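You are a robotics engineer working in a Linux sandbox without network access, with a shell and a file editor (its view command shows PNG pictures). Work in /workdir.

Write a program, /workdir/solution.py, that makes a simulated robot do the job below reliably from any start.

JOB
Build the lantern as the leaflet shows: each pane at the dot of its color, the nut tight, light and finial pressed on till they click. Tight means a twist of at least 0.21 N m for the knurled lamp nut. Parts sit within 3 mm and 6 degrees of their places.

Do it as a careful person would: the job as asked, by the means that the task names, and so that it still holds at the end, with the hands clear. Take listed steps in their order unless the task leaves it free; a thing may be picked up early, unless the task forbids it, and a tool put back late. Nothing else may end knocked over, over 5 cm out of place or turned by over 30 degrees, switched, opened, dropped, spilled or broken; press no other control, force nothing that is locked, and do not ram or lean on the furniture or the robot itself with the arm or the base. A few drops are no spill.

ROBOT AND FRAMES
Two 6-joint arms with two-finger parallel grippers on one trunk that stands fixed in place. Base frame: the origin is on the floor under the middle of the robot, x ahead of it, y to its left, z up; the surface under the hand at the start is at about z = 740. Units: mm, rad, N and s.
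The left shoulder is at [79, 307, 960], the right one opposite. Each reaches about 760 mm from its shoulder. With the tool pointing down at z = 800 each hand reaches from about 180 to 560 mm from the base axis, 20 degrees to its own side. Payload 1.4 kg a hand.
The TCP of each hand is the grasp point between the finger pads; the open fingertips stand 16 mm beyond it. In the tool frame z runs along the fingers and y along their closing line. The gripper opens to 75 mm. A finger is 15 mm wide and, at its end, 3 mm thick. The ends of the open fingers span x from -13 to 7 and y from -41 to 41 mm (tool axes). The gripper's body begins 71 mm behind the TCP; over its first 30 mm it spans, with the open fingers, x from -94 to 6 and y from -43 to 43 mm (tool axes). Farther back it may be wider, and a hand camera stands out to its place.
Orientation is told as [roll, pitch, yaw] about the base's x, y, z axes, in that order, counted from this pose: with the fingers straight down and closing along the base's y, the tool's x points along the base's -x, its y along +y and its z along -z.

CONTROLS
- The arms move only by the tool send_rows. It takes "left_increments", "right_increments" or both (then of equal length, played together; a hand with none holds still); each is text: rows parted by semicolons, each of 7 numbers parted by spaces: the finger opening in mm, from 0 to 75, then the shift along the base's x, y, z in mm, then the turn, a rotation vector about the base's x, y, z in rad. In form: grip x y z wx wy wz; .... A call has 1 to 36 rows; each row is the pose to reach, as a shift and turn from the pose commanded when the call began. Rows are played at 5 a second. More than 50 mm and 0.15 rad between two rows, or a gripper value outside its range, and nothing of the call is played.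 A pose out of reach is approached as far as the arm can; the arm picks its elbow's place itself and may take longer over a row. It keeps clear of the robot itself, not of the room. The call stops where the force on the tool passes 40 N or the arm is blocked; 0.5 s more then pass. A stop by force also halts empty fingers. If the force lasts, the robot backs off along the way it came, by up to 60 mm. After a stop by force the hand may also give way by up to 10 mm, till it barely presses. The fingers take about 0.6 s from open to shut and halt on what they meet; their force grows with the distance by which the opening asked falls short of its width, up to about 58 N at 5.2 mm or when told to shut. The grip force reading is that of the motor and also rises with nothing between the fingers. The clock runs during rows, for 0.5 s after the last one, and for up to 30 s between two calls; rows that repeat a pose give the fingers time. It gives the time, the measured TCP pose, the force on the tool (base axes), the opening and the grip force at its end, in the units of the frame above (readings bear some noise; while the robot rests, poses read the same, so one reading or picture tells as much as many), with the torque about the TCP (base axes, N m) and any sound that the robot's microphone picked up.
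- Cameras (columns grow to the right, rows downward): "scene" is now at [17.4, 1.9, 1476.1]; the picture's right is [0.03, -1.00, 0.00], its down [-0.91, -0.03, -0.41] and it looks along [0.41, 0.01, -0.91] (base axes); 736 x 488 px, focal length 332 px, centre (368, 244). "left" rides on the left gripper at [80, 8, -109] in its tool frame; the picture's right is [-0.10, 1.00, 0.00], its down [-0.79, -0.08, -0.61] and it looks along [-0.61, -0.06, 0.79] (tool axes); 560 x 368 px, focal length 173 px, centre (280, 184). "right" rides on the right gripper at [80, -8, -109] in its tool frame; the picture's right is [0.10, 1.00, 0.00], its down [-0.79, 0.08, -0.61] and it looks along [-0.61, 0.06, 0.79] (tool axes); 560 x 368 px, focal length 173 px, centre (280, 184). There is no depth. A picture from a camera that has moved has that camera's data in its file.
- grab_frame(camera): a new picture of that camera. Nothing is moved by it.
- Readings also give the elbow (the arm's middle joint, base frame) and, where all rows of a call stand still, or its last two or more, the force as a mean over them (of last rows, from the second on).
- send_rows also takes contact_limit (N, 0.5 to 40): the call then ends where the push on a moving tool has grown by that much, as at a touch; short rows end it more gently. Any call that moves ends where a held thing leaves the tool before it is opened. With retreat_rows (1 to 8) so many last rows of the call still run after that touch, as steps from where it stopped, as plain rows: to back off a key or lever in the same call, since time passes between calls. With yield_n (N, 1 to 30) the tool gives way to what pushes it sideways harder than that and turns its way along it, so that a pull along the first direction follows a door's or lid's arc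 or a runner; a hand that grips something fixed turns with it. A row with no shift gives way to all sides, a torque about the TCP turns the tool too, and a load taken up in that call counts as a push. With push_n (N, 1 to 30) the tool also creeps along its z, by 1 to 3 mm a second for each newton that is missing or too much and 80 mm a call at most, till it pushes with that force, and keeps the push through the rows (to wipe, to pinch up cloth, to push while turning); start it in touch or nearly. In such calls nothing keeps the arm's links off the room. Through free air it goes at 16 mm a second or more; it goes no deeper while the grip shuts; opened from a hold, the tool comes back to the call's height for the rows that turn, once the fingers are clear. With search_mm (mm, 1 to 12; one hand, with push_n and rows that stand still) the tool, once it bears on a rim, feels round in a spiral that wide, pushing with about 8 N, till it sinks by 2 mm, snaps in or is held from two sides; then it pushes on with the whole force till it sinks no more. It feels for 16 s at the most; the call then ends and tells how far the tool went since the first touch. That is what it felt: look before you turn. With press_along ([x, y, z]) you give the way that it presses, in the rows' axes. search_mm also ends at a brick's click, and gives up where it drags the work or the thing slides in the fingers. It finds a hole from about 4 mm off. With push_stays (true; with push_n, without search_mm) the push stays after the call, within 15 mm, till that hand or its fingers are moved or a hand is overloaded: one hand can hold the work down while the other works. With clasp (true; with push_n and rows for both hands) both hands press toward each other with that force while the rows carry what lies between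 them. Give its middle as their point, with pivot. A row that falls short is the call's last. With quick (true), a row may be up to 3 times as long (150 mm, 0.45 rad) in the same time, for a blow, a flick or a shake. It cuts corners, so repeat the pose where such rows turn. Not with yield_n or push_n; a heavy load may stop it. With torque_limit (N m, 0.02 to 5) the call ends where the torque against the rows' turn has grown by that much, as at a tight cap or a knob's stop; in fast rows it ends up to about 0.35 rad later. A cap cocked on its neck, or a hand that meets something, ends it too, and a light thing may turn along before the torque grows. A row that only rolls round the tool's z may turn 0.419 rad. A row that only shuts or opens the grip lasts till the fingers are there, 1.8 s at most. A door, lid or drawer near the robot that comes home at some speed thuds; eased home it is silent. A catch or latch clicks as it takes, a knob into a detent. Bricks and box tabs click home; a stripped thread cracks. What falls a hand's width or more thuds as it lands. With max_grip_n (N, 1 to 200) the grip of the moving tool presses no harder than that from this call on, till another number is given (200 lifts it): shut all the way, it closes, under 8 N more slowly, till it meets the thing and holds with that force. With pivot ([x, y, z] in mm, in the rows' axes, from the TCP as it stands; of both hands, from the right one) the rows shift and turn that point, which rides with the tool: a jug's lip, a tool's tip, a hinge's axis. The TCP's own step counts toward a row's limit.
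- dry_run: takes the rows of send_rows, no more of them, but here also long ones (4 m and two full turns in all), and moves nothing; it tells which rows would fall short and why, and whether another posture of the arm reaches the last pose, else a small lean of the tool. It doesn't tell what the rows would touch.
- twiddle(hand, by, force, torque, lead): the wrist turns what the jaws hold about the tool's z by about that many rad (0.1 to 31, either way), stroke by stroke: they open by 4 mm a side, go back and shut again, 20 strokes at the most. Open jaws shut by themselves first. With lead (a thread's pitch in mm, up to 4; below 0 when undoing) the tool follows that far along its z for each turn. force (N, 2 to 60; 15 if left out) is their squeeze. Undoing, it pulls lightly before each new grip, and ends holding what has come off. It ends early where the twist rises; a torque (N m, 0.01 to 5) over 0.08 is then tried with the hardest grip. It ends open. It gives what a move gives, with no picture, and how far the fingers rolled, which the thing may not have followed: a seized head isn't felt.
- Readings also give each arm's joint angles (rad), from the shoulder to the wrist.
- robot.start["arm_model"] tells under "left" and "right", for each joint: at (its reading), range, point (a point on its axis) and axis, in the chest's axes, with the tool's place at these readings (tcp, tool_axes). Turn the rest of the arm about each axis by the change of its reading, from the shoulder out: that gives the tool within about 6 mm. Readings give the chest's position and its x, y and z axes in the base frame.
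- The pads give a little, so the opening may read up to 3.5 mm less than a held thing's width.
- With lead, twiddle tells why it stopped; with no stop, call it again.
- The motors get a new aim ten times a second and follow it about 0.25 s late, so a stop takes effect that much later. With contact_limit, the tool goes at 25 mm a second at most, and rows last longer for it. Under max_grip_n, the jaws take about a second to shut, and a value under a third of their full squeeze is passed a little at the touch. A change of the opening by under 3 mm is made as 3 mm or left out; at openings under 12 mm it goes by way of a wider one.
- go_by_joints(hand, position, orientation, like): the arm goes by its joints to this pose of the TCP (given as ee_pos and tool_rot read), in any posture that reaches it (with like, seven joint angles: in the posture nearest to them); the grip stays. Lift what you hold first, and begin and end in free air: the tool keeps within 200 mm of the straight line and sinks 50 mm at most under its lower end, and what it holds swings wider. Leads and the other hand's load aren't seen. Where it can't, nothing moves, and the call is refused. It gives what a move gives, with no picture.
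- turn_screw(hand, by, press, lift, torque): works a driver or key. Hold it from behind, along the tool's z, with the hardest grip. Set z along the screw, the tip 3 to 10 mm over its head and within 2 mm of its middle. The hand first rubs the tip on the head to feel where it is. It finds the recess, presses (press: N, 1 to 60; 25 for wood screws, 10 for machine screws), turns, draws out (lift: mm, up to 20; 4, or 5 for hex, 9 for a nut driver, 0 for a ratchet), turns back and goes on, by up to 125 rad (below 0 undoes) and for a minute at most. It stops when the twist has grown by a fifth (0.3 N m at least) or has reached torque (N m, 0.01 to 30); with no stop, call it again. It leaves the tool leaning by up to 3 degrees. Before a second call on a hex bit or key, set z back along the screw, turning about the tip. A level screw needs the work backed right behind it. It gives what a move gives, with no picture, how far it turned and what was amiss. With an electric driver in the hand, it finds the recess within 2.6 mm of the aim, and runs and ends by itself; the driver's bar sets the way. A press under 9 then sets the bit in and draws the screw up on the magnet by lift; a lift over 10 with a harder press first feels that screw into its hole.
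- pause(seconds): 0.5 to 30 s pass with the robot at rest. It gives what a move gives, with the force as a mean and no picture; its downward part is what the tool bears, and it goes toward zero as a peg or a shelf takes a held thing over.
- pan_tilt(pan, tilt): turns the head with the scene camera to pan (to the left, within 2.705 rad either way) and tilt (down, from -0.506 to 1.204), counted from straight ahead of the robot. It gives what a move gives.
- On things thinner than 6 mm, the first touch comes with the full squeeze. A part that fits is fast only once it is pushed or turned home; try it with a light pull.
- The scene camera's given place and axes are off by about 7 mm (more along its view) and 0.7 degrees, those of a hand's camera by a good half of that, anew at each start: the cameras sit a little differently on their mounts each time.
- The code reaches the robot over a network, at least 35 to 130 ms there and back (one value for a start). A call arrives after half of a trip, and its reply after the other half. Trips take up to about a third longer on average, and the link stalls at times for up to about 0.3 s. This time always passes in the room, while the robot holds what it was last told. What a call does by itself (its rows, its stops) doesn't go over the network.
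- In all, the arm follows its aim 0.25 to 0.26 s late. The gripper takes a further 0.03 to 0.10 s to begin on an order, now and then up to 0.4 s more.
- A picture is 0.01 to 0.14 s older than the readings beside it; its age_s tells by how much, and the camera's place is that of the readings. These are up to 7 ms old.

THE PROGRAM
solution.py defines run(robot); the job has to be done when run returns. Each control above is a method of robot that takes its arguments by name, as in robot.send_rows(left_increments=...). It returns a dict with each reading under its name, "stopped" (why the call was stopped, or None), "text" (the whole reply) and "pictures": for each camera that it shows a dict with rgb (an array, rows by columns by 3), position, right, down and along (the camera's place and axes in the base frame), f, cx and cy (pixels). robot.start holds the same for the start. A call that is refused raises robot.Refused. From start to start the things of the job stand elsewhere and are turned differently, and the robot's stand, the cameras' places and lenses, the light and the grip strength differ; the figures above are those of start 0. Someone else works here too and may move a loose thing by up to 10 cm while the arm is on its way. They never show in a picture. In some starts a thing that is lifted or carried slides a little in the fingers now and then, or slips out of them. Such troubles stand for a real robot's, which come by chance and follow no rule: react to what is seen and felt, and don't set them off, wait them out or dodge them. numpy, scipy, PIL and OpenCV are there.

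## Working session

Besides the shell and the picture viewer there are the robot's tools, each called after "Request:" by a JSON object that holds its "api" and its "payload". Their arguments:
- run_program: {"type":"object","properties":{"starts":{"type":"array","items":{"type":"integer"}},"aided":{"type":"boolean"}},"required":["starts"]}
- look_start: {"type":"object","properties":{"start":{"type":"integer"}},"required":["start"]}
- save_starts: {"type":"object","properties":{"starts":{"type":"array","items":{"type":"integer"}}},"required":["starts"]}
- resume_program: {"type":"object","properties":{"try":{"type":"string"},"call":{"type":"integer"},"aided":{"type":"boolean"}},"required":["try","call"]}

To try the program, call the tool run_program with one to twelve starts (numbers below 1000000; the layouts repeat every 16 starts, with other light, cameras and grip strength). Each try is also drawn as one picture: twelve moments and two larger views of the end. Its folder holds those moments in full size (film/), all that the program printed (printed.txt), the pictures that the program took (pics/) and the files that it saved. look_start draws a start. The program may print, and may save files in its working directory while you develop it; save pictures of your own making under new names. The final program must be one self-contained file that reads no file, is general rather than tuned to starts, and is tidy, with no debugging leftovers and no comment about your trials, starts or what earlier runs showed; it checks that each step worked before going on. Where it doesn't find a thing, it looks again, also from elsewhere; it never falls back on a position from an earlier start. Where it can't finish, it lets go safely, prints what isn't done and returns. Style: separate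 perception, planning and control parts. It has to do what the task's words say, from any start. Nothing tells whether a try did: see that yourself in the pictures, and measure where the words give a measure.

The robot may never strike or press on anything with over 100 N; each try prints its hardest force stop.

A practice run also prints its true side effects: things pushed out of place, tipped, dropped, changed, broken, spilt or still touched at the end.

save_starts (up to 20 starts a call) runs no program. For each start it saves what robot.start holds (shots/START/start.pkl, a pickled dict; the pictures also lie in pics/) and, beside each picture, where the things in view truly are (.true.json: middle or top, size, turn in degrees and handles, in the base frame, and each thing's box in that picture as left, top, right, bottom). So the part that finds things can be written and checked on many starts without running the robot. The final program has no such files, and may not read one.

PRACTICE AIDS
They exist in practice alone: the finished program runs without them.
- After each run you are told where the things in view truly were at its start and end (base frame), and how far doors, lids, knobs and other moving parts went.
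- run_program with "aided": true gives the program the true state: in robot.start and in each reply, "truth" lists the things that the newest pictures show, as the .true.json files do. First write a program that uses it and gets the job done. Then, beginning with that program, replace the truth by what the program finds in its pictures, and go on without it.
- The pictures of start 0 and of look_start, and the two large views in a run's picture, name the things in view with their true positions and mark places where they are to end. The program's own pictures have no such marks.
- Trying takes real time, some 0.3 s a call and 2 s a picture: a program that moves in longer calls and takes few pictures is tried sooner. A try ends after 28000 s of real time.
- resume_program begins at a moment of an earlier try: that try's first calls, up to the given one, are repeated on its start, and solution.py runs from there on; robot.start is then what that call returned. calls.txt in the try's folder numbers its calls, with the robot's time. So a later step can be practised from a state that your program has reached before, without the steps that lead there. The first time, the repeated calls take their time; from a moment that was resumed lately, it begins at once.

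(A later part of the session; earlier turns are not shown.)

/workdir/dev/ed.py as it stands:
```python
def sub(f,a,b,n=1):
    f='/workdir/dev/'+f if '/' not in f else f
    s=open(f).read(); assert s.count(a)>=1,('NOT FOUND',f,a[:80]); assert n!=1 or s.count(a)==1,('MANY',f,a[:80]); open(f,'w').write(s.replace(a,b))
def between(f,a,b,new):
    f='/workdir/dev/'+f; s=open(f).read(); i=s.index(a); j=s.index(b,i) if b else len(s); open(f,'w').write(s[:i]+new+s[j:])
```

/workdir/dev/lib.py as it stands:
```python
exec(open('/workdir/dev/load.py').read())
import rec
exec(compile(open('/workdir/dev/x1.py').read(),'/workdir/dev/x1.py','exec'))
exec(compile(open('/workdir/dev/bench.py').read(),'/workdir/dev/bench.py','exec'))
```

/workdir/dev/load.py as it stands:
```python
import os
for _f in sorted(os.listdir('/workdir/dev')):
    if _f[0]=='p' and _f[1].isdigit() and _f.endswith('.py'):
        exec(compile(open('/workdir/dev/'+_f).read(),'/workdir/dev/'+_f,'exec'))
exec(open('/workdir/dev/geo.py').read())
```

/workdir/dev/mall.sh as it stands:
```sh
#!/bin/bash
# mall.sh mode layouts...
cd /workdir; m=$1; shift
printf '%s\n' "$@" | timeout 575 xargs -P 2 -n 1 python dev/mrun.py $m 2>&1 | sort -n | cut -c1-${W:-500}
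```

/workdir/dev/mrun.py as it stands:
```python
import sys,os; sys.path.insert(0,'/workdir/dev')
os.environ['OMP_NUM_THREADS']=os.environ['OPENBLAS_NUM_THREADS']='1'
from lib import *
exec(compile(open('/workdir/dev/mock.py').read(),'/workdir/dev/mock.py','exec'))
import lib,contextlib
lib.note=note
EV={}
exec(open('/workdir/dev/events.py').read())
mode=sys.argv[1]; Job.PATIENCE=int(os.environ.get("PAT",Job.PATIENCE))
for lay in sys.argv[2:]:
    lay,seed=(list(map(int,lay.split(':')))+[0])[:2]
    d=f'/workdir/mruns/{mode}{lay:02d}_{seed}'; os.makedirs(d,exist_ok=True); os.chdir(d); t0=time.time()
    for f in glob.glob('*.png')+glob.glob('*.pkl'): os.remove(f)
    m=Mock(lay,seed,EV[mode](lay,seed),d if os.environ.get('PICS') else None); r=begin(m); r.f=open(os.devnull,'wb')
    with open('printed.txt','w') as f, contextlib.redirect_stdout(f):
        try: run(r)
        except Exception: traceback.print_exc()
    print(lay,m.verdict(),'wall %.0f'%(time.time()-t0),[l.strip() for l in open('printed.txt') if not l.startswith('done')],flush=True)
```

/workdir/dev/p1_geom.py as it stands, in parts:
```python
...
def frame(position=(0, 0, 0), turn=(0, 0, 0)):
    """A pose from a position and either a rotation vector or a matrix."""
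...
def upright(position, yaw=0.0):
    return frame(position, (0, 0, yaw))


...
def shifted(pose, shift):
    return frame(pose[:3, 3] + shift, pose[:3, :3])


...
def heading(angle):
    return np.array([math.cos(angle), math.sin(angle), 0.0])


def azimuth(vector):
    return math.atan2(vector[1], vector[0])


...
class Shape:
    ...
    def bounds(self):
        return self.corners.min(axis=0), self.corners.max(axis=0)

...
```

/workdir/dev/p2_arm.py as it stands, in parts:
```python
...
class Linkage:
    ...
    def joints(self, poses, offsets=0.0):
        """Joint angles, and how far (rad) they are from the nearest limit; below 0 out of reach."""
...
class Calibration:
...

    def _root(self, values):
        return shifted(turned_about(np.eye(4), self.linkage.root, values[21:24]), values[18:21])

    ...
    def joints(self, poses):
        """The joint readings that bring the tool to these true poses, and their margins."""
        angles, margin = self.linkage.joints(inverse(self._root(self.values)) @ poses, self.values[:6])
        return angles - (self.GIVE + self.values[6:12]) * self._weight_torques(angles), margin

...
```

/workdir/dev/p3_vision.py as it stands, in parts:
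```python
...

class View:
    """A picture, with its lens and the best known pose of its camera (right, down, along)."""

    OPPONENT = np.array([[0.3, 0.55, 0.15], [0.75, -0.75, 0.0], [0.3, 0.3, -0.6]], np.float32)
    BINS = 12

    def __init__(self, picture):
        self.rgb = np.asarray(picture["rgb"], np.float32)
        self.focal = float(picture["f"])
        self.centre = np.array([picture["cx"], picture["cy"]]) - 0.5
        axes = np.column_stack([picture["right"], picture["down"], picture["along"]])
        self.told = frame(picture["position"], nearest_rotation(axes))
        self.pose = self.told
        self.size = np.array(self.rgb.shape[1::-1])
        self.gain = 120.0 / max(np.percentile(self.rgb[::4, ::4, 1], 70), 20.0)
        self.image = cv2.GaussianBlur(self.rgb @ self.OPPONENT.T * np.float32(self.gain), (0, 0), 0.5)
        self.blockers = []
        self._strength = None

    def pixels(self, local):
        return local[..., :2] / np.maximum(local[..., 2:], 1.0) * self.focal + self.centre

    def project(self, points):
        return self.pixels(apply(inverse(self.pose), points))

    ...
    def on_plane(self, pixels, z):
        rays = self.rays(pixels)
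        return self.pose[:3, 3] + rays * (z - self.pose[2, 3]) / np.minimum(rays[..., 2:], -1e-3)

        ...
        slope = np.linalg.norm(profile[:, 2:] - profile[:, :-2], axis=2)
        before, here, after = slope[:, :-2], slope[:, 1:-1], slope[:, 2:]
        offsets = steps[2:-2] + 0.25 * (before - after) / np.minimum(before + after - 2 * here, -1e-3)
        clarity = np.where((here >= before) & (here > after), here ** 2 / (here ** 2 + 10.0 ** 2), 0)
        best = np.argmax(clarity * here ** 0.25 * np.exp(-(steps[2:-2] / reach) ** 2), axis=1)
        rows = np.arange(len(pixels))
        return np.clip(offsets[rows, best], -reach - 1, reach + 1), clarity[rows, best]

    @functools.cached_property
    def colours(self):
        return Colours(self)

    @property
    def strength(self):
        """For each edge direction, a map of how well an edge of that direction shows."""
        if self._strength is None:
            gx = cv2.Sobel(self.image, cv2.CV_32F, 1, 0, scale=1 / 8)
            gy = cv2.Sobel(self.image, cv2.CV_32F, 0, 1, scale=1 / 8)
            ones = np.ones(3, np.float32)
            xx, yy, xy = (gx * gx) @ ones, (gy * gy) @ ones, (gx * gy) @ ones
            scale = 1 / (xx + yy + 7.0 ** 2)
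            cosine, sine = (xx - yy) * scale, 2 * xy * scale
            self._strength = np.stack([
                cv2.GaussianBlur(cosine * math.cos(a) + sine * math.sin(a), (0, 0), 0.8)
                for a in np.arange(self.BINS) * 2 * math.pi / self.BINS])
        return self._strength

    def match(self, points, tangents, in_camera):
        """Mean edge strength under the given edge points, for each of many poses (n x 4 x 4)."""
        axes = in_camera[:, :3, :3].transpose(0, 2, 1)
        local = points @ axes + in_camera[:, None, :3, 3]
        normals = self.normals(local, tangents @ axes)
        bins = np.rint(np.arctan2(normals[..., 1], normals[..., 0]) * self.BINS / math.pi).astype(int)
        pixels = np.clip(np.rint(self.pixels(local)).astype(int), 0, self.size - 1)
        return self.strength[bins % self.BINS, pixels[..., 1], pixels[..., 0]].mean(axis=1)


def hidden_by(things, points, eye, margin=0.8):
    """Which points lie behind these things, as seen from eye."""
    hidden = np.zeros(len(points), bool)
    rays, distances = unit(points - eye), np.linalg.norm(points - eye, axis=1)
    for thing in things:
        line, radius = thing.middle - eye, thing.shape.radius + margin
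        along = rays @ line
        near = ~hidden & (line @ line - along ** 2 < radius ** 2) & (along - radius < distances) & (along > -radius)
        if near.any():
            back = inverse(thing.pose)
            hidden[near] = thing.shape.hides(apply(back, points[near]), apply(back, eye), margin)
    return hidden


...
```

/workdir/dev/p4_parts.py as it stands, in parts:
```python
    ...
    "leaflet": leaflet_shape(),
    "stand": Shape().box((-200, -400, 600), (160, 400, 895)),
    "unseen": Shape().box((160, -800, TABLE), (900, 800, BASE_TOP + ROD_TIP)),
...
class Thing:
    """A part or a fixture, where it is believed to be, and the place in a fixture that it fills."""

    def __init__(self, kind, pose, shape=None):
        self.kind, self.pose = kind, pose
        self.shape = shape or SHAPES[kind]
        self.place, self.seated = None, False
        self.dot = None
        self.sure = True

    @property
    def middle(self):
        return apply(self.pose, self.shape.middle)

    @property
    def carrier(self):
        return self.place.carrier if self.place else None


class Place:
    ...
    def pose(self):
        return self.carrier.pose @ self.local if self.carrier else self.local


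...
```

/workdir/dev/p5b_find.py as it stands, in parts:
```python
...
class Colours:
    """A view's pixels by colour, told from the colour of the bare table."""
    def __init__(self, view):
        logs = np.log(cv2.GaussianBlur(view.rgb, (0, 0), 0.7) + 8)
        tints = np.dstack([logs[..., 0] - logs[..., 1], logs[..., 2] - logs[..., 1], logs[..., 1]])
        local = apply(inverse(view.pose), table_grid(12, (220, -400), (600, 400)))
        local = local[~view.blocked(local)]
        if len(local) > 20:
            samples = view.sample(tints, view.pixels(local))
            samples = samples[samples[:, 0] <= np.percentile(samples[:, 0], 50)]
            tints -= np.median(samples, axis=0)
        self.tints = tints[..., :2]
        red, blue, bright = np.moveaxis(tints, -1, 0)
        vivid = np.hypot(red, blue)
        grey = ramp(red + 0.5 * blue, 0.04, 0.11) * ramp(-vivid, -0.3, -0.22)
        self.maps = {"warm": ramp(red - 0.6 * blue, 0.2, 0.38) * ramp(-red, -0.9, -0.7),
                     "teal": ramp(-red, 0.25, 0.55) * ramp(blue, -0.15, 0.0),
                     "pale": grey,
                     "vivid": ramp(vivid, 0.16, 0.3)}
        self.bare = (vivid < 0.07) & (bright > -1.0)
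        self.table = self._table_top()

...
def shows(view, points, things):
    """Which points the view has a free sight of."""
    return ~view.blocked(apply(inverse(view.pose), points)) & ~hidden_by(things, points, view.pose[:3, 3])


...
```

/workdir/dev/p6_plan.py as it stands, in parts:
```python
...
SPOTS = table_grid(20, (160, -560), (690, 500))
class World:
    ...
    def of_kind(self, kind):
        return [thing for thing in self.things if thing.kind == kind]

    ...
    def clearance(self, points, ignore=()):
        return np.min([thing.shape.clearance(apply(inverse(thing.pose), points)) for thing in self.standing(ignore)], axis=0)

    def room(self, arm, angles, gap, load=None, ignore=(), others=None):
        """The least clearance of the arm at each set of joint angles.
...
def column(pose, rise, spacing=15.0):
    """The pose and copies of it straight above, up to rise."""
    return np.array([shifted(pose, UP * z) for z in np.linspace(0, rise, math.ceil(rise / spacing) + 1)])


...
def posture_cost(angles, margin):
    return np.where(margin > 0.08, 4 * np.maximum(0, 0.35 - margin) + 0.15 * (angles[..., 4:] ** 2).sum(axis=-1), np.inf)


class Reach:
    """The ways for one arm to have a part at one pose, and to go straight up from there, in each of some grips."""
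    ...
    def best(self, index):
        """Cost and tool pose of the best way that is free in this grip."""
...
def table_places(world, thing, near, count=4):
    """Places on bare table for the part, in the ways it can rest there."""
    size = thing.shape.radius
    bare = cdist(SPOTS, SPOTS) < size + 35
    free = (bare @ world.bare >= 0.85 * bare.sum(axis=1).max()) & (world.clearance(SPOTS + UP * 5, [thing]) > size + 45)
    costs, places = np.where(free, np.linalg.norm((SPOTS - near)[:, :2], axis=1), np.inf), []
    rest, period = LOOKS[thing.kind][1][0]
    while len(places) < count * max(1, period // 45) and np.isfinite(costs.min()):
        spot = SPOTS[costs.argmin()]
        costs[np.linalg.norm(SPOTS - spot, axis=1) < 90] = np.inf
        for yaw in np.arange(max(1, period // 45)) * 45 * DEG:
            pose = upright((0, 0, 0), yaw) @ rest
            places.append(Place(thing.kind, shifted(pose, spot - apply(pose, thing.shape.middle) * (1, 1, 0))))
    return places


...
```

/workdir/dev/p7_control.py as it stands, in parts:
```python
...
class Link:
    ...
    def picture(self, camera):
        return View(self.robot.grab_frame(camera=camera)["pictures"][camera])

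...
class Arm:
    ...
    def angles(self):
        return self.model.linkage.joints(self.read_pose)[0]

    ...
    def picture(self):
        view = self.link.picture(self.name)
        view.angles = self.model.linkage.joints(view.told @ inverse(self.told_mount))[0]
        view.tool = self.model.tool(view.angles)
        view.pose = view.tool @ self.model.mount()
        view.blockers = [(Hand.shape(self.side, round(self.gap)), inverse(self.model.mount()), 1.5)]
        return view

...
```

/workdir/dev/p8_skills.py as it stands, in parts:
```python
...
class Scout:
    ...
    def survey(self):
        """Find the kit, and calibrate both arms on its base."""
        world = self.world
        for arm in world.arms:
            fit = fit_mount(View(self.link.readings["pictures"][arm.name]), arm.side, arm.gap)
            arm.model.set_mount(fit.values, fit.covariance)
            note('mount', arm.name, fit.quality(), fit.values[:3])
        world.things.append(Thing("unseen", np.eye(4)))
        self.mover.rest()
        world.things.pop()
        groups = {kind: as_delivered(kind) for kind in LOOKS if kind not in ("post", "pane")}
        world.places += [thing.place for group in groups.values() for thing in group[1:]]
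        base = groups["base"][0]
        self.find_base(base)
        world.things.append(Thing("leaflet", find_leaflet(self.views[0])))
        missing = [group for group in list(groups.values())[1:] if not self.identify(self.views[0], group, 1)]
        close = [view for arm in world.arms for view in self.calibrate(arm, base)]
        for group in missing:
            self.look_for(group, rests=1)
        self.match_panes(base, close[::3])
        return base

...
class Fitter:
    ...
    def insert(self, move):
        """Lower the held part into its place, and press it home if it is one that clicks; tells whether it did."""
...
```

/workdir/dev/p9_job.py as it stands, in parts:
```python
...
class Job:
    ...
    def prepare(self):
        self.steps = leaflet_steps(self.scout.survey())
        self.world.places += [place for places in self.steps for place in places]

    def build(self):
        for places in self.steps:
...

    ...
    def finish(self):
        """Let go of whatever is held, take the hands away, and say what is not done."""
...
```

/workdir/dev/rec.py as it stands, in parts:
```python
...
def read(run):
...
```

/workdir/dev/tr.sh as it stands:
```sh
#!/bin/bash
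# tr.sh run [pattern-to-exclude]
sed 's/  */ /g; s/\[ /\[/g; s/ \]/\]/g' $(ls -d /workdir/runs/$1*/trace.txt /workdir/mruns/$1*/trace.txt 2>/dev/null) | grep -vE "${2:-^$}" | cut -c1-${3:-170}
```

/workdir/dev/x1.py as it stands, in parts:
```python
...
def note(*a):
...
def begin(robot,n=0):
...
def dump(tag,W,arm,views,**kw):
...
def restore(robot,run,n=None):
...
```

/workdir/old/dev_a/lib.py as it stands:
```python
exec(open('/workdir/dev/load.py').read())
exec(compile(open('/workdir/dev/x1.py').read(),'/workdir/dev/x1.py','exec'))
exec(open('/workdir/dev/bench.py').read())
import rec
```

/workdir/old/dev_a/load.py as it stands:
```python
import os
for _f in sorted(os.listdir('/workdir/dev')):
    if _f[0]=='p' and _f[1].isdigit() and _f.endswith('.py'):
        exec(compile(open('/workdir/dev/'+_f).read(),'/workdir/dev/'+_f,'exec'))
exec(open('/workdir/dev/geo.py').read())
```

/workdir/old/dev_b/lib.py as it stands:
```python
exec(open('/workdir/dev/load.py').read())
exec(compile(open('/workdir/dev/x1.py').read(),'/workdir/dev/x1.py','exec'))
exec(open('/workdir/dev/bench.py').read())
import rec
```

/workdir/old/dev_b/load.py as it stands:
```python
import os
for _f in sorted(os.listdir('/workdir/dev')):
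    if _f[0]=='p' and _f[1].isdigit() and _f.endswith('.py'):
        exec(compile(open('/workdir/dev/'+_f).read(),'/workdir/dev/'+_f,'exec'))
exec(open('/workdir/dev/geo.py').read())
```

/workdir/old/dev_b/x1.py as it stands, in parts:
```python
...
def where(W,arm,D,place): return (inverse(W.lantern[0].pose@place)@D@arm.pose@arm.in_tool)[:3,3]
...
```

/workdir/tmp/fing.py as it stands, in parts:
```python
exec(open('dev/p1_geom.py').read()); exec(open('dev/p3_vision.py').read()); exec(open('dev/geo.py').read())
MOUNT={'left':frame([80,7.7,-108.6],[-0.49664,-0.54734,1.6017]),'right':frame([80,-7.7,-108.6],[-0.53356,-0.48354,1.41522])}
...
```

```bash
cd /workdir; cat > tmp/e5.py <<'E'
import sys,json; sys.path.insert(0,'/workdir/dev')
from lib import *
O=pickle.load(open('tmp/layouts.pkl','rb')); v=View(pickle.load(open(f'shots/12/start.pkl','rb'))['pictures']['scene'])
c=v.on_plane(np.array([444.,150]),740); a,b=v.on_plane(np.array([[263.,41],[447,23]]),997); yaw=azimuth(a-b)-math.pi/2; print(c,a,b,yaw/DEG)
O[12]['leaflet']=upright(c+heading(yaw+math.pi/2)*210,yaw); print(O[12]['leaflet'][:3,3]); pickle.dump(O,open('tmp/layouts.pkl','wb'))
job=restore(None,'n10','trouble'); W=job.world; t=W.of_kind('cap')[0]; print(t.pose[:3,3])
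for arm in W.arms:
    R=Reach(W,arm,t,t.pose,45); kin=[i for i in range(len(R.grips)) if np.isfinite(R.bounds[i])]
    print(arm.name,[(i*5-120,round(R.best(i)[0],1)) for i in kin])
    for i in kin[::2]:
        out=[]
        for k in np.flatnonzero(np.isfinite(R.costs[i])):
            path=arm.model.joints(column(shifted(R.tools[i,k],UP*4),41))[0]; out.append((k*15,round(W.room(arm,path,62,ignore=[t],others=W.NOBODY).min())))
        print(i*5-120,[(int(a),b) for a,b in out])
E
python tmp/e5.py
```

```text
[ 672.075 -294.369  740.   ] [801.839 134.117 997.   ] [ 820.775 -283.826  997.   ] 2.594243022667267
[662.569 -84.584 740.   ]
[ 177.987 -348.413  740.   ]
left [(45, inf), (50, inf), (55, inf), (60, inf), (65, inf), (70, inf), (75, inf), (80, inf), (85, inf), (90, inf), (95, inf), (100, inf), (105, inf)]
45 [(270, -39), (285, -49), (300, -78)]
55 [(255, -30), (270, -39), (285, -52), (300, -79), (315, -109)]
65 [(240, -24), (255, -27), (270, -46), (285, -63), (300, -79), (315, -108), (330, -130)]
75 [(240, -50), (255, -50), (270, -51), (285, -85), (300, -99), (315, -104), (330, -125)]
85 [(240, -74), (255, -74), (270, -74), (285, -90), (300, -125), (315, -128), (330, -128)]
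95 [(240, -96), (255, -96), (270, -96), (285, -98), (300, -128), (315, -160), (330, -177)]
105 [(315, -162)]
right [(-105, inf), (-100, inf), (-95, inf), (-90, inf), (-85, inf), (-80, inf), (-75, inf), (-70, inf), (-65, inf), (-60, inf), (-55, inf), (-50, inf), (-45, inf), (-40, inf), (-35, inf), (-30, inf), (-25, inf), (-20, inf), (-15, inf), (-10, inf), (-5, inf), (0, inf), (5, inf), (10, inf), (15, inf), (20, inf), (25, inf), (30, inf), (35, inf), (40, inf), (50, inf)]
-105 [(105, -156), (120, -158), (195, -158), (210, -156)]
-95 [(75, -105), (90, -106), (105, -106), (120, -106), (135, -150), (150, -196), (180, -106), (195, -106), (210, -106), (225, -105), (240, -105)]
-85 [(45, -76), (60, -76), (75, -76), (90, -76), (105, -76), (120, -117), (135, -162), (150, -195), (180, -99), (195, -78), (210, -76), (225, -76), (240, -76), (255, -76), (270, -76)]
-75 [(15, -57), (30, -57), (45, -57), (60, -57), (75, -57), (90, -57), (105, -74), (120, -118), (135, -164), (150, -184), (180, -99), (195, -84), (210, -68), (225, -57), (240, -57), (255, -57), (270, -57), (285, -57), (300, -57)]
-65 [(0, -37), (15, -37), (30, -37), (45, -37), (60, -51), (75, -50), (90, -39), (105, -73), (120, -116), (135, -153), (150, -153), (180, -99), (195, -85), (210, -70), (225, -57), (240, -44), (255, -37), (270, -37), (285, -37), (300, -37), (315, -37), (330, -37), (345, -37)]
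-55 [(0, -15), (15, -15), (30, -15), (45, -22), (60, -35), (75, -32), (90, -39), (105, -71), (120, -112), (135, -122), (180, -99), (195, -85), (210, -70), (225, -58), (240, -45), (255, -37), (270, -26), (285, -18), (300, -18), (315, -17), (330, -15), (345, -15)]
-45 [(0, -1), (15, -7), (30, -8), (45, -11), (60, -15), (75, -24), (90, -39), (105, -67), (120, -94), (195, -85), (210, -68), (225, -58), (240, -48), (255, -37), (270, -30), (285, -21), (300, -15), (315, -12), (330, -10), (345, 1)]
-35 [(0, 4), (15, -1), (30, -6), (45, -11), (60, -15), (75, -26), (90, -39), (105, -62), (210, -71), (225, -58), (240, -49), (255, -40), (270, -31), (285, -23), (300, -15), (315, -11), (330, -6), (345, 1)]
-25 [(0, -7), (15, -7), (30, -7), (45, -11), (60, -17), (75, -28), (90, -39), (225, -57), (240, -51), (255, -42), (270, -36), (285, -26), (300, -17), (315, -11), (330, -7), (345, -7)]
-15 [(0, -13), (15, -13), (30, -13), (45, -13), (60, -21), (75, -31), (90, -39), (225, -58), (240, -50), (255, -44), (270, -39), (285, -30), (300, -21), (315, -13), (330, -13), (345, -13)]
-5 [(0, -23), (15, -23), (30, -23), (45, -21), (60, -27), (75, -34), (90, -39), (225, -59), (240, -50), (255, -43), (270, -39), (285, -34), (300, -27), (315, -23), (330, -23), (345, -23)]
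5 [(0, -38), (15, -38), (30, -27), (45, -26), (60, -33), (75, -38), (90, -39), (225, -57), (240, -50), (255, -43), (270, -39), (285, -38), (300, -38), (315, -38), (330, -38), (345, -38)]
15 [(15, -45), (30, -33), (45, -35), (60, -39), (75, -41), (240, -48), (255, -45), (270, -39), (285, -41), (300, -56)]
25 [(45, -44), (60, -45), (240, -41), (255, -42), (270, -39)]
35 [(45, -54), (270, -39)]
50 [(30, -61), (285, -50)]
```

```bash
cd /workdir; PYTHONPATH=dev python - <<'E'
from ed import *
sub('p4_parts.py','(160, 400, 895)','(156, 400, 895)')
sub('p2_arm.py','''    def _root(self, values):
''','''    @property
    def root_shift(self):
        return self.values[18:21]

    def _root(self, values):
''')
sub('p8_skills.py','''        for group in missing:
''','''        world.of_kind("stand")[0].pose = frame(np.mean([arm.model.root_shift for arm in world.arms], axis=0))
        for group in missing:
''')
E
PAT=2 W=400 dev/mall.sh n 10 12; dev/tr.sh n10 | grep MOVE
```

```text
10 missing ['finial'] tq 0.31 clock 835 cpu 50 calls 418 pics 182 problems 3 ['collision right -2.0 thing 5 [ 192. -350.  756.]', 'collision right -1.8 thing 1 [ 193. -350.  756.]', 'collision right -1.9 thing 15 [363. -99. 898.]'] wall 76 ['trouble: no hand can bring a finial to its place', 'trouble: no hand can bring a finial to its place', 'stopped: too many troubles at one step', 'not done: fi
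12 missing ['finial'] tq 0.31 clock 839 cpu 47 calls 426 pics 183 problems 2 ['collision right -1.5 thing 7 [ 340. -391.  756.]', 'collision right -1.5 thing 15 [405. -83. 898.]'] wall 71 ['trouble: no hand can bring a finial to its place', 'trouble: no hand can bring a finial to its place', 'stopped: too many troubles at one step', 'not done: finial']
[43] MOVE light right 2.65 tilt 55.0 from [287.84 -234.39 740.] to [350.64 -93.44 764.] clock 72.7
[65] MOVE tube left 0.41 tilt 60.0 from [190.31 -138.03 740.] to [350.83 -93.34 780.] clock 117.6
[84] MOVE post left 0.64 tilt 35.0 from [417.33 94.73 763.3] to [409.68 -59.44 764.] clock 158.3
[101] MOVE post right 0.39 tilt 40.0 from [462.04 75.02 763.3] to [409.52 -127.27 764.] clock 188.5
[118] MOVE post right 0.46 tilt 40.0 from [438.47 137.82 763.3] to [350.76 -161.51 764.] clock 217.2
[136] MOVE post right 0.15 tilt 40.0 from [482.24 117.19 763.3] to [291.5 -59.67 764.] clock 248.3
[154] MOVE post left 0.01 tilt 35.0 from [502.32 160.79 763.3] to [350.61 -25.61 764.] clock 279.3
[173] MOVE post left 0.0 tilt 35.0 from [459.07 182.23 763.3] to [291.88 -127.64 764.] clock 309.8
[190] MOVE pane right 1.07 tilt 25.0 from [490.53 -303.62 746.] to [379.9 -42.53 764.] clock 337.0
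[209] MOVE pane right 0.84 tilt 25.0 from [511.17 -403.44 746.] to [321.3 -144.55 764.] clock 373.2
[227] MOVE pane right 0.82 tilt 25.0 from [497.3 -336.5 746.] to [409.42 -93.32 764.] clock 408.1
[245] MOVE pane right 0.75 tilt 25.0 from [483.45 -270.19 746.] to [291.95 -93.59 764.] clock 443.0
[264] MOVE pane right 0.59 tilt 25.0 from [504.3 -370.27 746.] to [321.08 -42.45 764.] clock 482.9
[282] MOVE pane right 0.56 tilt 25.0 from [476.54 -236.79 746.] to [380.15 -144.37 764.] clock 518.6
[301] MOVE roof right 0.17 tilt 35.0 from [286.45 262.84 740.] to [350.6 -93.52 860.] clock 552.7
[319] MOVE cap right 1.64 tilt 30.0 from [178.82 -347.75 740.] to [350.52 -93.61 882.] clock 587.7
[337] MOVE nut right 1.87 tilt 25.0 from [184.87 -241.55 740.] to [350.48 -93.33 897.5] clock 621.4
[396] MOVE bead right 0.54 tilt 20.0 from [266.98 -450.07 740.] to [350.49 -93.6 903.] clock 792.8
```

```bash
cd /workdir; cat > tmp/e6.py <<'E'
import sys,json; sys.path.insert(0,'/workdir/dev')
from lib import *
for run in sys.argv[1:]:
    job=restore(None,run,'trouble'); W=job.world; t=W.of_kind('finial')[0]; p=job.steps[-1][0]; print(run,t.pose[:3,3],t.pose[:3,2],t.pose[:3,0],t.sure)
    for arm in W.arms:
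        for lab,R in (('pick',Reach(W,arm,t,t.pose,45)),('put',Reach(W,arm,t,p.pose,p.entry+25))):
            kin=[i for i in range(len(R.grips)) if np.isfinite(R.bounds[i])]
            print(arm.name,lab,[(i*5-120,round(float(R.best(i)[0]),1)) for i in kin if np.isfinite(R.best(i)[0])])
    P=table_places(W,t,(t.middle+p.pose[:3,3])/2); print(len(P),[q.pose[:2,3].round() for q in P[::8]],W.bare.sum())
E
python tmp/e6.py n10 n12; grep -h "MOVE finial" mruns/n*/trace.txt | sed 's/  */ /g'
```

```text
n10 [ 253.08  -374.319  748.   ] [-0.735  0.676  0.052] [-0.039  0.035 -0.999] True
left pick []
left put [(-80, 1.8), (-75, 1.4), (-70, 0.9), (-65, 0.7), (-60, 0.6), (-55, 0.5), (-50, 0.5), (-45, 0.7), (-40, 0.9), (-35, 1.1), (-30, 1.4), (25, 0.1), (30, 0.0), (35, 0.0), (40, 0.0), (45, 0.0), (50, 0.0), (55, 0.0), (60, 0.0), (65, 0.0), (70, 0.0), (75, 0.0), (80, 0.0), (85, 0.0), (90, 0.1), (95, 1.1)]
right pick [(-120, 0.0), (-115, 0.0), (-110, 0.0), (-105, 0.0), (-100, 0.0), (-95, 0.0), (-90, 0.0), (-85, 0.5)]
right put [(-80, 2.0), (-75, 1.2), (-70, 0.8), (-65, 0.5), (-60, 0.5), (-55, 0.4), (-50, 0.4), (-45, 0.4), (-40, 0.4), (-35, 0.4), (-30, 0.4), (-25, 0.5), (-20, 0.6), (-15, 0.7), (-10, 0.8), (-5, 1.0), (0, 1.1), (5, 0.6), (10, 0.1), (15, 0.0), (20, 0.0), (25, 0.0), (30, 0.0), (35, 0.0), (40, 0.0), (45, 0.0), (50, 0.0), (55, 0.0), (60, 0.0), (65, 0.0), (70, 0.1), (75, 0.2), (80, 0.2), (85, 0.2), (90, 1.1)]
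0 [] 1067
n12 [ 235.365 -370.716  748.   ] [-0.992  0.119  0.052] [-0.052  0.006 -0.999] True
left pick []
left put [(-80, 2.0), (-75, 1.3), (-70, 1.0), (-65, 0.8), (-60, 0.7), (-55, 0.6), (-50, 0.7), (-45, 0.7), (-40, 1.0), (-35, 1.2), (-30, 1.5), (25, 0.8), (30, 0.0), (35, 0.0), (40, 0.0), (45, 0.0), (50, 0.0), (55, 0.0), (60, 0.0), (65, 0.0), (70, 0.0), (75, 0.0), (80, 0.0), (85, 0.0), (90, 0.1), (95, 1.1)]
right pick [(-120, 0.0), (-115, 0.0), (-110, 0.0)]
right put [(-80, 2.1), (-75, 1.4), (-70, 1.0), (-65, 0.9), (-60, 0.7), (-55, 0.6), (-50, 0.6), (-45, 0.6), (-40, 0.7), (-35, 0.7), (-30, 0.8), (-25, 0.9), (-20, 1.0), (-15, 1.1), (-10, 1.3), (-5, 1.4), (10, 0.7), (15, 0.1), (20, 0.0), (25, 0.0), (30, 0.0), (35, 0.0), (40, 0.0), (45, 0.0), (50, 0.0), (55, 0.0), (60, 0.0), (65, 0.0), (70, 0.0), (75, 0.0), (80, 0.1), (85, 0.1), (90, 0.7)]
0 [] 1066
[432] MOVE finial right 0.0 tilt 55.0 from [ 183.1 -329.2 748. ] to [368.81 -1.24 921. ] clock 834.0
[455] MOVE finial right 0.49 tilt 70.0 from [ 332.41 -278.55 748. ] to [416.51 -44.54 921. ] clock 889.8
[478] MOVE finial right 0.63 tilt 55.0 from [ 317.03 -278.55 748. ] to [433.3 9.76 921. ] clock 915.9
[469] MOVE finial right 0.0 tilt 55.0 from [ 240.87 -297.12 748. ] to [416.95 72.17 921. ] clock 901.0
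[508] MOVE finial right 0.44 tilt 55.0 from [239.16 -38.19 748. ] to [417.78 120.95 921. ] clock 982.6
[467] MOVE finial left 8.56 tilt 85.0 from [ 284.83 -261.59 748. ] to [412.77 18.69 921. ] clock 910.3
[459] MOVE finial right 0.53 tilt 65.0 from [ 280.19 -242.44 748. ] to [408.04 16.46 921. ] clock 878.0
[474] MOVE finial right 0.03 tilt 55.0 from [ 272.69 -256.92 748. ] to [416.27 2.25 921. ] clock 917.1
[464] MOVE finial right 4.21 tilt 55.0 from [ 345.61 -303.9 748. ] to [412.85 56.97 921. ] clock 910.9
[463] MOVE finial right 0.26 tilt 65.0 from [ 282.39 -419.21 748. ] to [411.21 -38.32 921. ] clock 899.9
[469] MOVE finial right 0.23 tilt 55.0 from [ 404.26 -273.47 748. ] to [454.29 104.47 921. ] clock 900.5
[445] MOVE finial right 0.33 tilt 60.0 from [ 274.84 -238.97 748. ] to [368.39 99.61 921. ] clock 866.3
[463] MOVE finial right 0.74 tilt 75.0 from [ 444.18 -220.33 748. ] to [416.11 56.72 921. ] clock 906.4
[429] MOVE finial right 3.14 tilt 50.0 from [ 373.78 -287.5 748. ] to [415.13 -35.51 921. ] clock 838.3
```

```bash
cd /workdir; PYTHONPATH=dev python - <<'E'
from ed import *
sub('p6_plan.py','''    bare = cdist(SPOTS, SPOTS) < size + 35
    free = (bare @ world.bare >= 0.85 * bare.sum(axis=1).max()) & (world.clearance(SPOTS + UP * 5, [thing]) > size + 45)
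''','''    about = cdist(SPOTS, SPOTS) < size + 35
    free = (about & world.bare).sum(axis=1) >= 0.85 * about.sum(axis=1).max()
    free &= world.clearance(SPOTS + UP * 5, [thing]) > size + 45
''')
sub('p6_plan.py','''    return np.where(margin > 0.08, 4 * np.maximum(0, 0.35 - margin) + 0.15 * (angles[..., 4:] ** 2).sum(axis=-1), np.inf)
''','''    """Postures near a limit, with a twisted wrist, or far out or across are the less accurate ones."""
    cost = 4 * np.maximum(0, 0.35 - margin) + 0.15 * (angles[..., 4:] ** 2).sum(axis=-1)
    cost += np.maximum(0, angles[..., 1] - 0.6) + np.maximum(0, np.abs(angles[..., 0]) - 0.9)
    return np.where(margin > 0.08, cost, np.inf)
''')
E
python tmp/e6.py n10 | tail -1; for d in runs/004_*; do echo $d $(stat -c '%w' $d | cut -c12-19) $(ls -l --time-style=+%T $d | awk '{print $6,$7}' | tr '\n' ' '); done; PAT=2 W=400 dev/mall.sh n 10 12
```

```text
32 [array([ 285., -260.]), array([ 205., -200.]), array([ 205., -320.]), array([ 365., -320.])] 1067
runs/004_start0 08:41:43 00:00:00 calls.txt 08:42:54 film 00:00:00 film.png 08:42:45 log.pkl 08:42:43 pics 08:42:45 printed.txt 08:41:43 solution.py
runs/004_start1 08:40:58 00:00:00 calls.txt 08:45:37 film 00:00:00 film.png 08:45:20 log.pkl 08:45:19 pics 08:45:20 printed.txt 08:40:58 solution.py
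runs/004_start14 08:41:42 00:00:00 calls.txt 08:45:52 film 00:00:00 film.png 08:45:36 log.pkl 08:45:35 pics 08:45:36 printed.txt 08:41:42 solution.py
runs/004_start3 08:40:58 00:00:00 calls.txt 08:42:51 film 00:00:00 film.png 08:42:39 log.pkl 08:40:59 pics 08:42:39 printed.txt 08:40:58 solution.py
runs/004_start5 08:41:00 00:00:00 calls.txt 08:45:39 film 00:00:00 film.png 08:45:22 log.pkl 08:45:21 pics 08:45:23 printed.txt 08:41:00 solution.py
runs/004_start8 08:41:01 00:00:00 calls.txt 08:45:49 film 00:00:00 film.png 08:45:31 log.pkl 08:45:30 pics 08:45:31 printed.txt 08:41:01 solution.py
10 missing [] tq 0.31 clock 900 cpu 49 calls 456 pics 195 problems 3 ['collision right -2.0 thing 7 [ 193. -348.  755.]', 'collision right -1.8 thing 1 [ 193. -348.  756.]', 'collision right -1.9 thing 15 [363. -99. 898.]'] wall 76 ['the lantern is built']
12 missing [] tq 0.31 clock 902 cpu 54 calls 461 pics 197 problems 0 [] wall 82 ['the lantern is built']
```

```bash
cd /workdir; PYTHONPATH=dev python - <<'E'
from ed import *
sub('p3_vision.py','''        self.rgb = np.asarray(picture["rgb"], np.float32)
''','''        self.rgb = np.asarray(picture["rgb"])
''')
sub('p3_vision.py','''        self.gain = 120.0 / max(np.percentile(self.rgb[::4, ::4, 1], 70), 20.0)
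        self.image = cv2.GaussianBlur(self.rgb @ self.OPPONENT.T * np.float32(self.gain), (0, 0), 0.5)
        self.blockers = []
        self._strength = None
''','''        self.blockers = []

    @recent
    def image(self):
        """Brightness and two opponent colours, at an even exposure."""
        gain = 120.0 / max(np.percentile(self.rgb[::4, ::4, 1], 70), 20.0)
        return cv2.GaussianBlur(self.rgb.astype(np.float32) @ self.OPPONENT.T * np.float32(gain), (0, 0), 0.5)
''')
between('p3_vision.py','    @functools.cached_property\n    def colours','    def match(','''    @recent
    def colours(self):
        return Colours(self)

    @recent
    def strength(self):
        """For each edge direction, a map of how well an edge of that direction shows."""
        gx = cv2.Sobel(self.image, cv2.CV_32F, 1, 0, scale=1 / 8)
        gy = cv2.Sobel(self.image, cv2.CV_32F, 0, 1, scale=1 / 8)
        ones = np.ones(3, np.float32)
        xx, yy, xy = (gx * gx) @ ones, (gy * gy) @ ones, (gx * gy) @ ones
        scale = 1 / (xx + yy + 7.0 ** 2)
        cosine, sine = (cv2.GaussianBlur(part * scale, (0, 0), 0.8) for part in (xx - yy, 2 * xy))
        return np.dstack([cosine, sine])

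''')
between('p3_vision.py','        bins = np.rint','\n\n\ndef hidden_by','''        pixels = np.clip(np.rint(self.pixels(local)).astype(int), 0, self.size - 1)
        (cosine, sine), (x, y) = np.moveaxis(self.strength[pixels[..., 1], pixels[..., 0]], -1, 0), np.moveaxis(normals, -1, 0)
        return (cosine * (x * x - y * y) + sine * 2 * x * y).mean(axis=1)''')
sub('p3_vision.py','''"""For each edge direction, a map of how well an edge of that direction shows."""''','''"""How clear an edge is at each pixel, times the cosine and the sine of twice its direction."""''')
sub('p3_vision.py','''    BINS = 12
''','')
sub('p3_vision.py','''class View:
''','''def recent(method):
    """A property that is kept for the last few objects asked."""
    return property(functools.lru_cache(maxsize=3)(method))


class View:
''')
sub('p5b_find.py','cv2.GaussianBlur(view.rgb, (0, 0), 0.7)','cv2.GaussianBlur(view.rgb.astype(np.float32), (0, 0), 0.7)')
E
MEM=1 python dev/mrun.py n 10 2>&1 | tr ']' '\n' | sed -n '1,3p;12p;45,50p' | cut -c1-300
```

```text
10 missing [
 tq 0.31 clock 903 cpu 49 calls 457 pics 193 problems 3 ['collision right -1.9 thing 7 [ 193. -348.  756.
', 'collision right -1.8 thing 0 [ 193. -348.  756.
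 41 ['171288', '171288'
 371 ['194584', '194584'
 381 ['194584', '194584'
 391 ['194584', '194584'
 401 ['194584', '194584'
 411 ['194584', '194584'
 421 ['194464', '193576'
```

```bash
cd /workdir; df -h /workdir | tail -1; du -sh runs mruns tmp; ls runs/027_start0/pics | head; ls runs/027_start0/pics | wc -l; head -12 runs/027_start0/calls.txt | cut -c1-150; tail -3 runs/027_start0/calls.txt | cut -c1-150; python - <<'E'
import sys; sys.path.insert(0,'dev')
from lib import *
L=rec.read('027'); g=[n for n,e in L.items() if e[0]=='grab_frame']; print(g[:8])
F=sorted(glob.glob('runs/027_start0/pics/*.png')); print(F[:6])
p=list(L[g[0]][3]['pictures'].values())[0]; print({k:(v if k!='rgb' else (v.dtype,v.shape)) for k,v in p.items()})
for f in F[:6]:
    a=cv2.imread(f)[...,::-1]; print(f,a.shape==p['rgb'].shape and np.abs(a.astype(int)-p['rgb']).max())
E
```

```text
/dev/vda        252G  2.7G   79G   4% /
943M	runs
94M	mruns
76M	tmp
1001_left.json
1001_left.png
1002_right.json
1002_right.png
1004_left.json
1004_left.png
1005_right.json
1005_right.png
1007_left.json
1007_left.png
58
1 3.3 s send_rows
2 6.6 s send_rows
3 11.0 s send_rows
4 11.1 s grab_frame
5 14.5 s send_rows
6 14.5 s grab_frame
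7 19.1 s send_rows
8 19.2 s grab_frame
9 22.3 s send_rows
10 22.4 s grab_frame
11 25.3 s send_rows
12 25.3 s grab_frame
944 1506.6 s grab_frame
945 1507.9 s send_rows
946 1510.1 s send_rows
[824, 825, 847, 848, 870, 871, 893, 894]
['runs/027_start0/pics/1001_left.png', 'runs/027_start0/pics/1002_right.png', 'runs/027_start0/pics/1004_left.png', 'runs/027_start0/pics/1005_right.png', 'runs/027_start0/pics/1007_left.png', 'runs/027_start0/pics/1008_right.png']
{'position': array([274.6, -60.4, 983. ]), 'right': array([-0.591,  0.803,  0.075]), 'down': array([0.446, 0.247, 0.86 ]), 'along': array([ 0.673,  0.541, -0.504]), 'f': 173.2, 'cx': 280.0, 'cy': 184.0, 'age_s': 0.036, 'rgb': (dtype('uint8'), (368, 560, 3))}
runs/027_start0/pics/1001_left.png 255
runs/027_start0/pics/1002_right.png 255
runs/027_start0/pics/1004_left.png 239
runs/027_start0/pics/1005_right.png 255
runs/027_start0/pics/1007_left.png 253
runs/027_start0/pics/1008_right.png 255
```

```bash
cd /workdir; cat > solution.py <<'E'
import os, sys
os.environ['OMP_NUM_THREADS'] = os.environ['OPENBLAS_NUM_THREADS'] = '1'
sys.path.insert(0, '/workdir/dev')
from lib import *
def run(robot):
    robot = begin(robot); job = Job(robot); job.PATIENCE = 3
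    try:
        job.prepare()
        job.steps = [job.steps[k] for k in (0, 1, 7, 8)]
        job.build()
    except Exception:
        note(traceback.format_exc()); traceback.print_exc(file=sys.stdout)
    job.finish()
E
```

```text
(no output)
```

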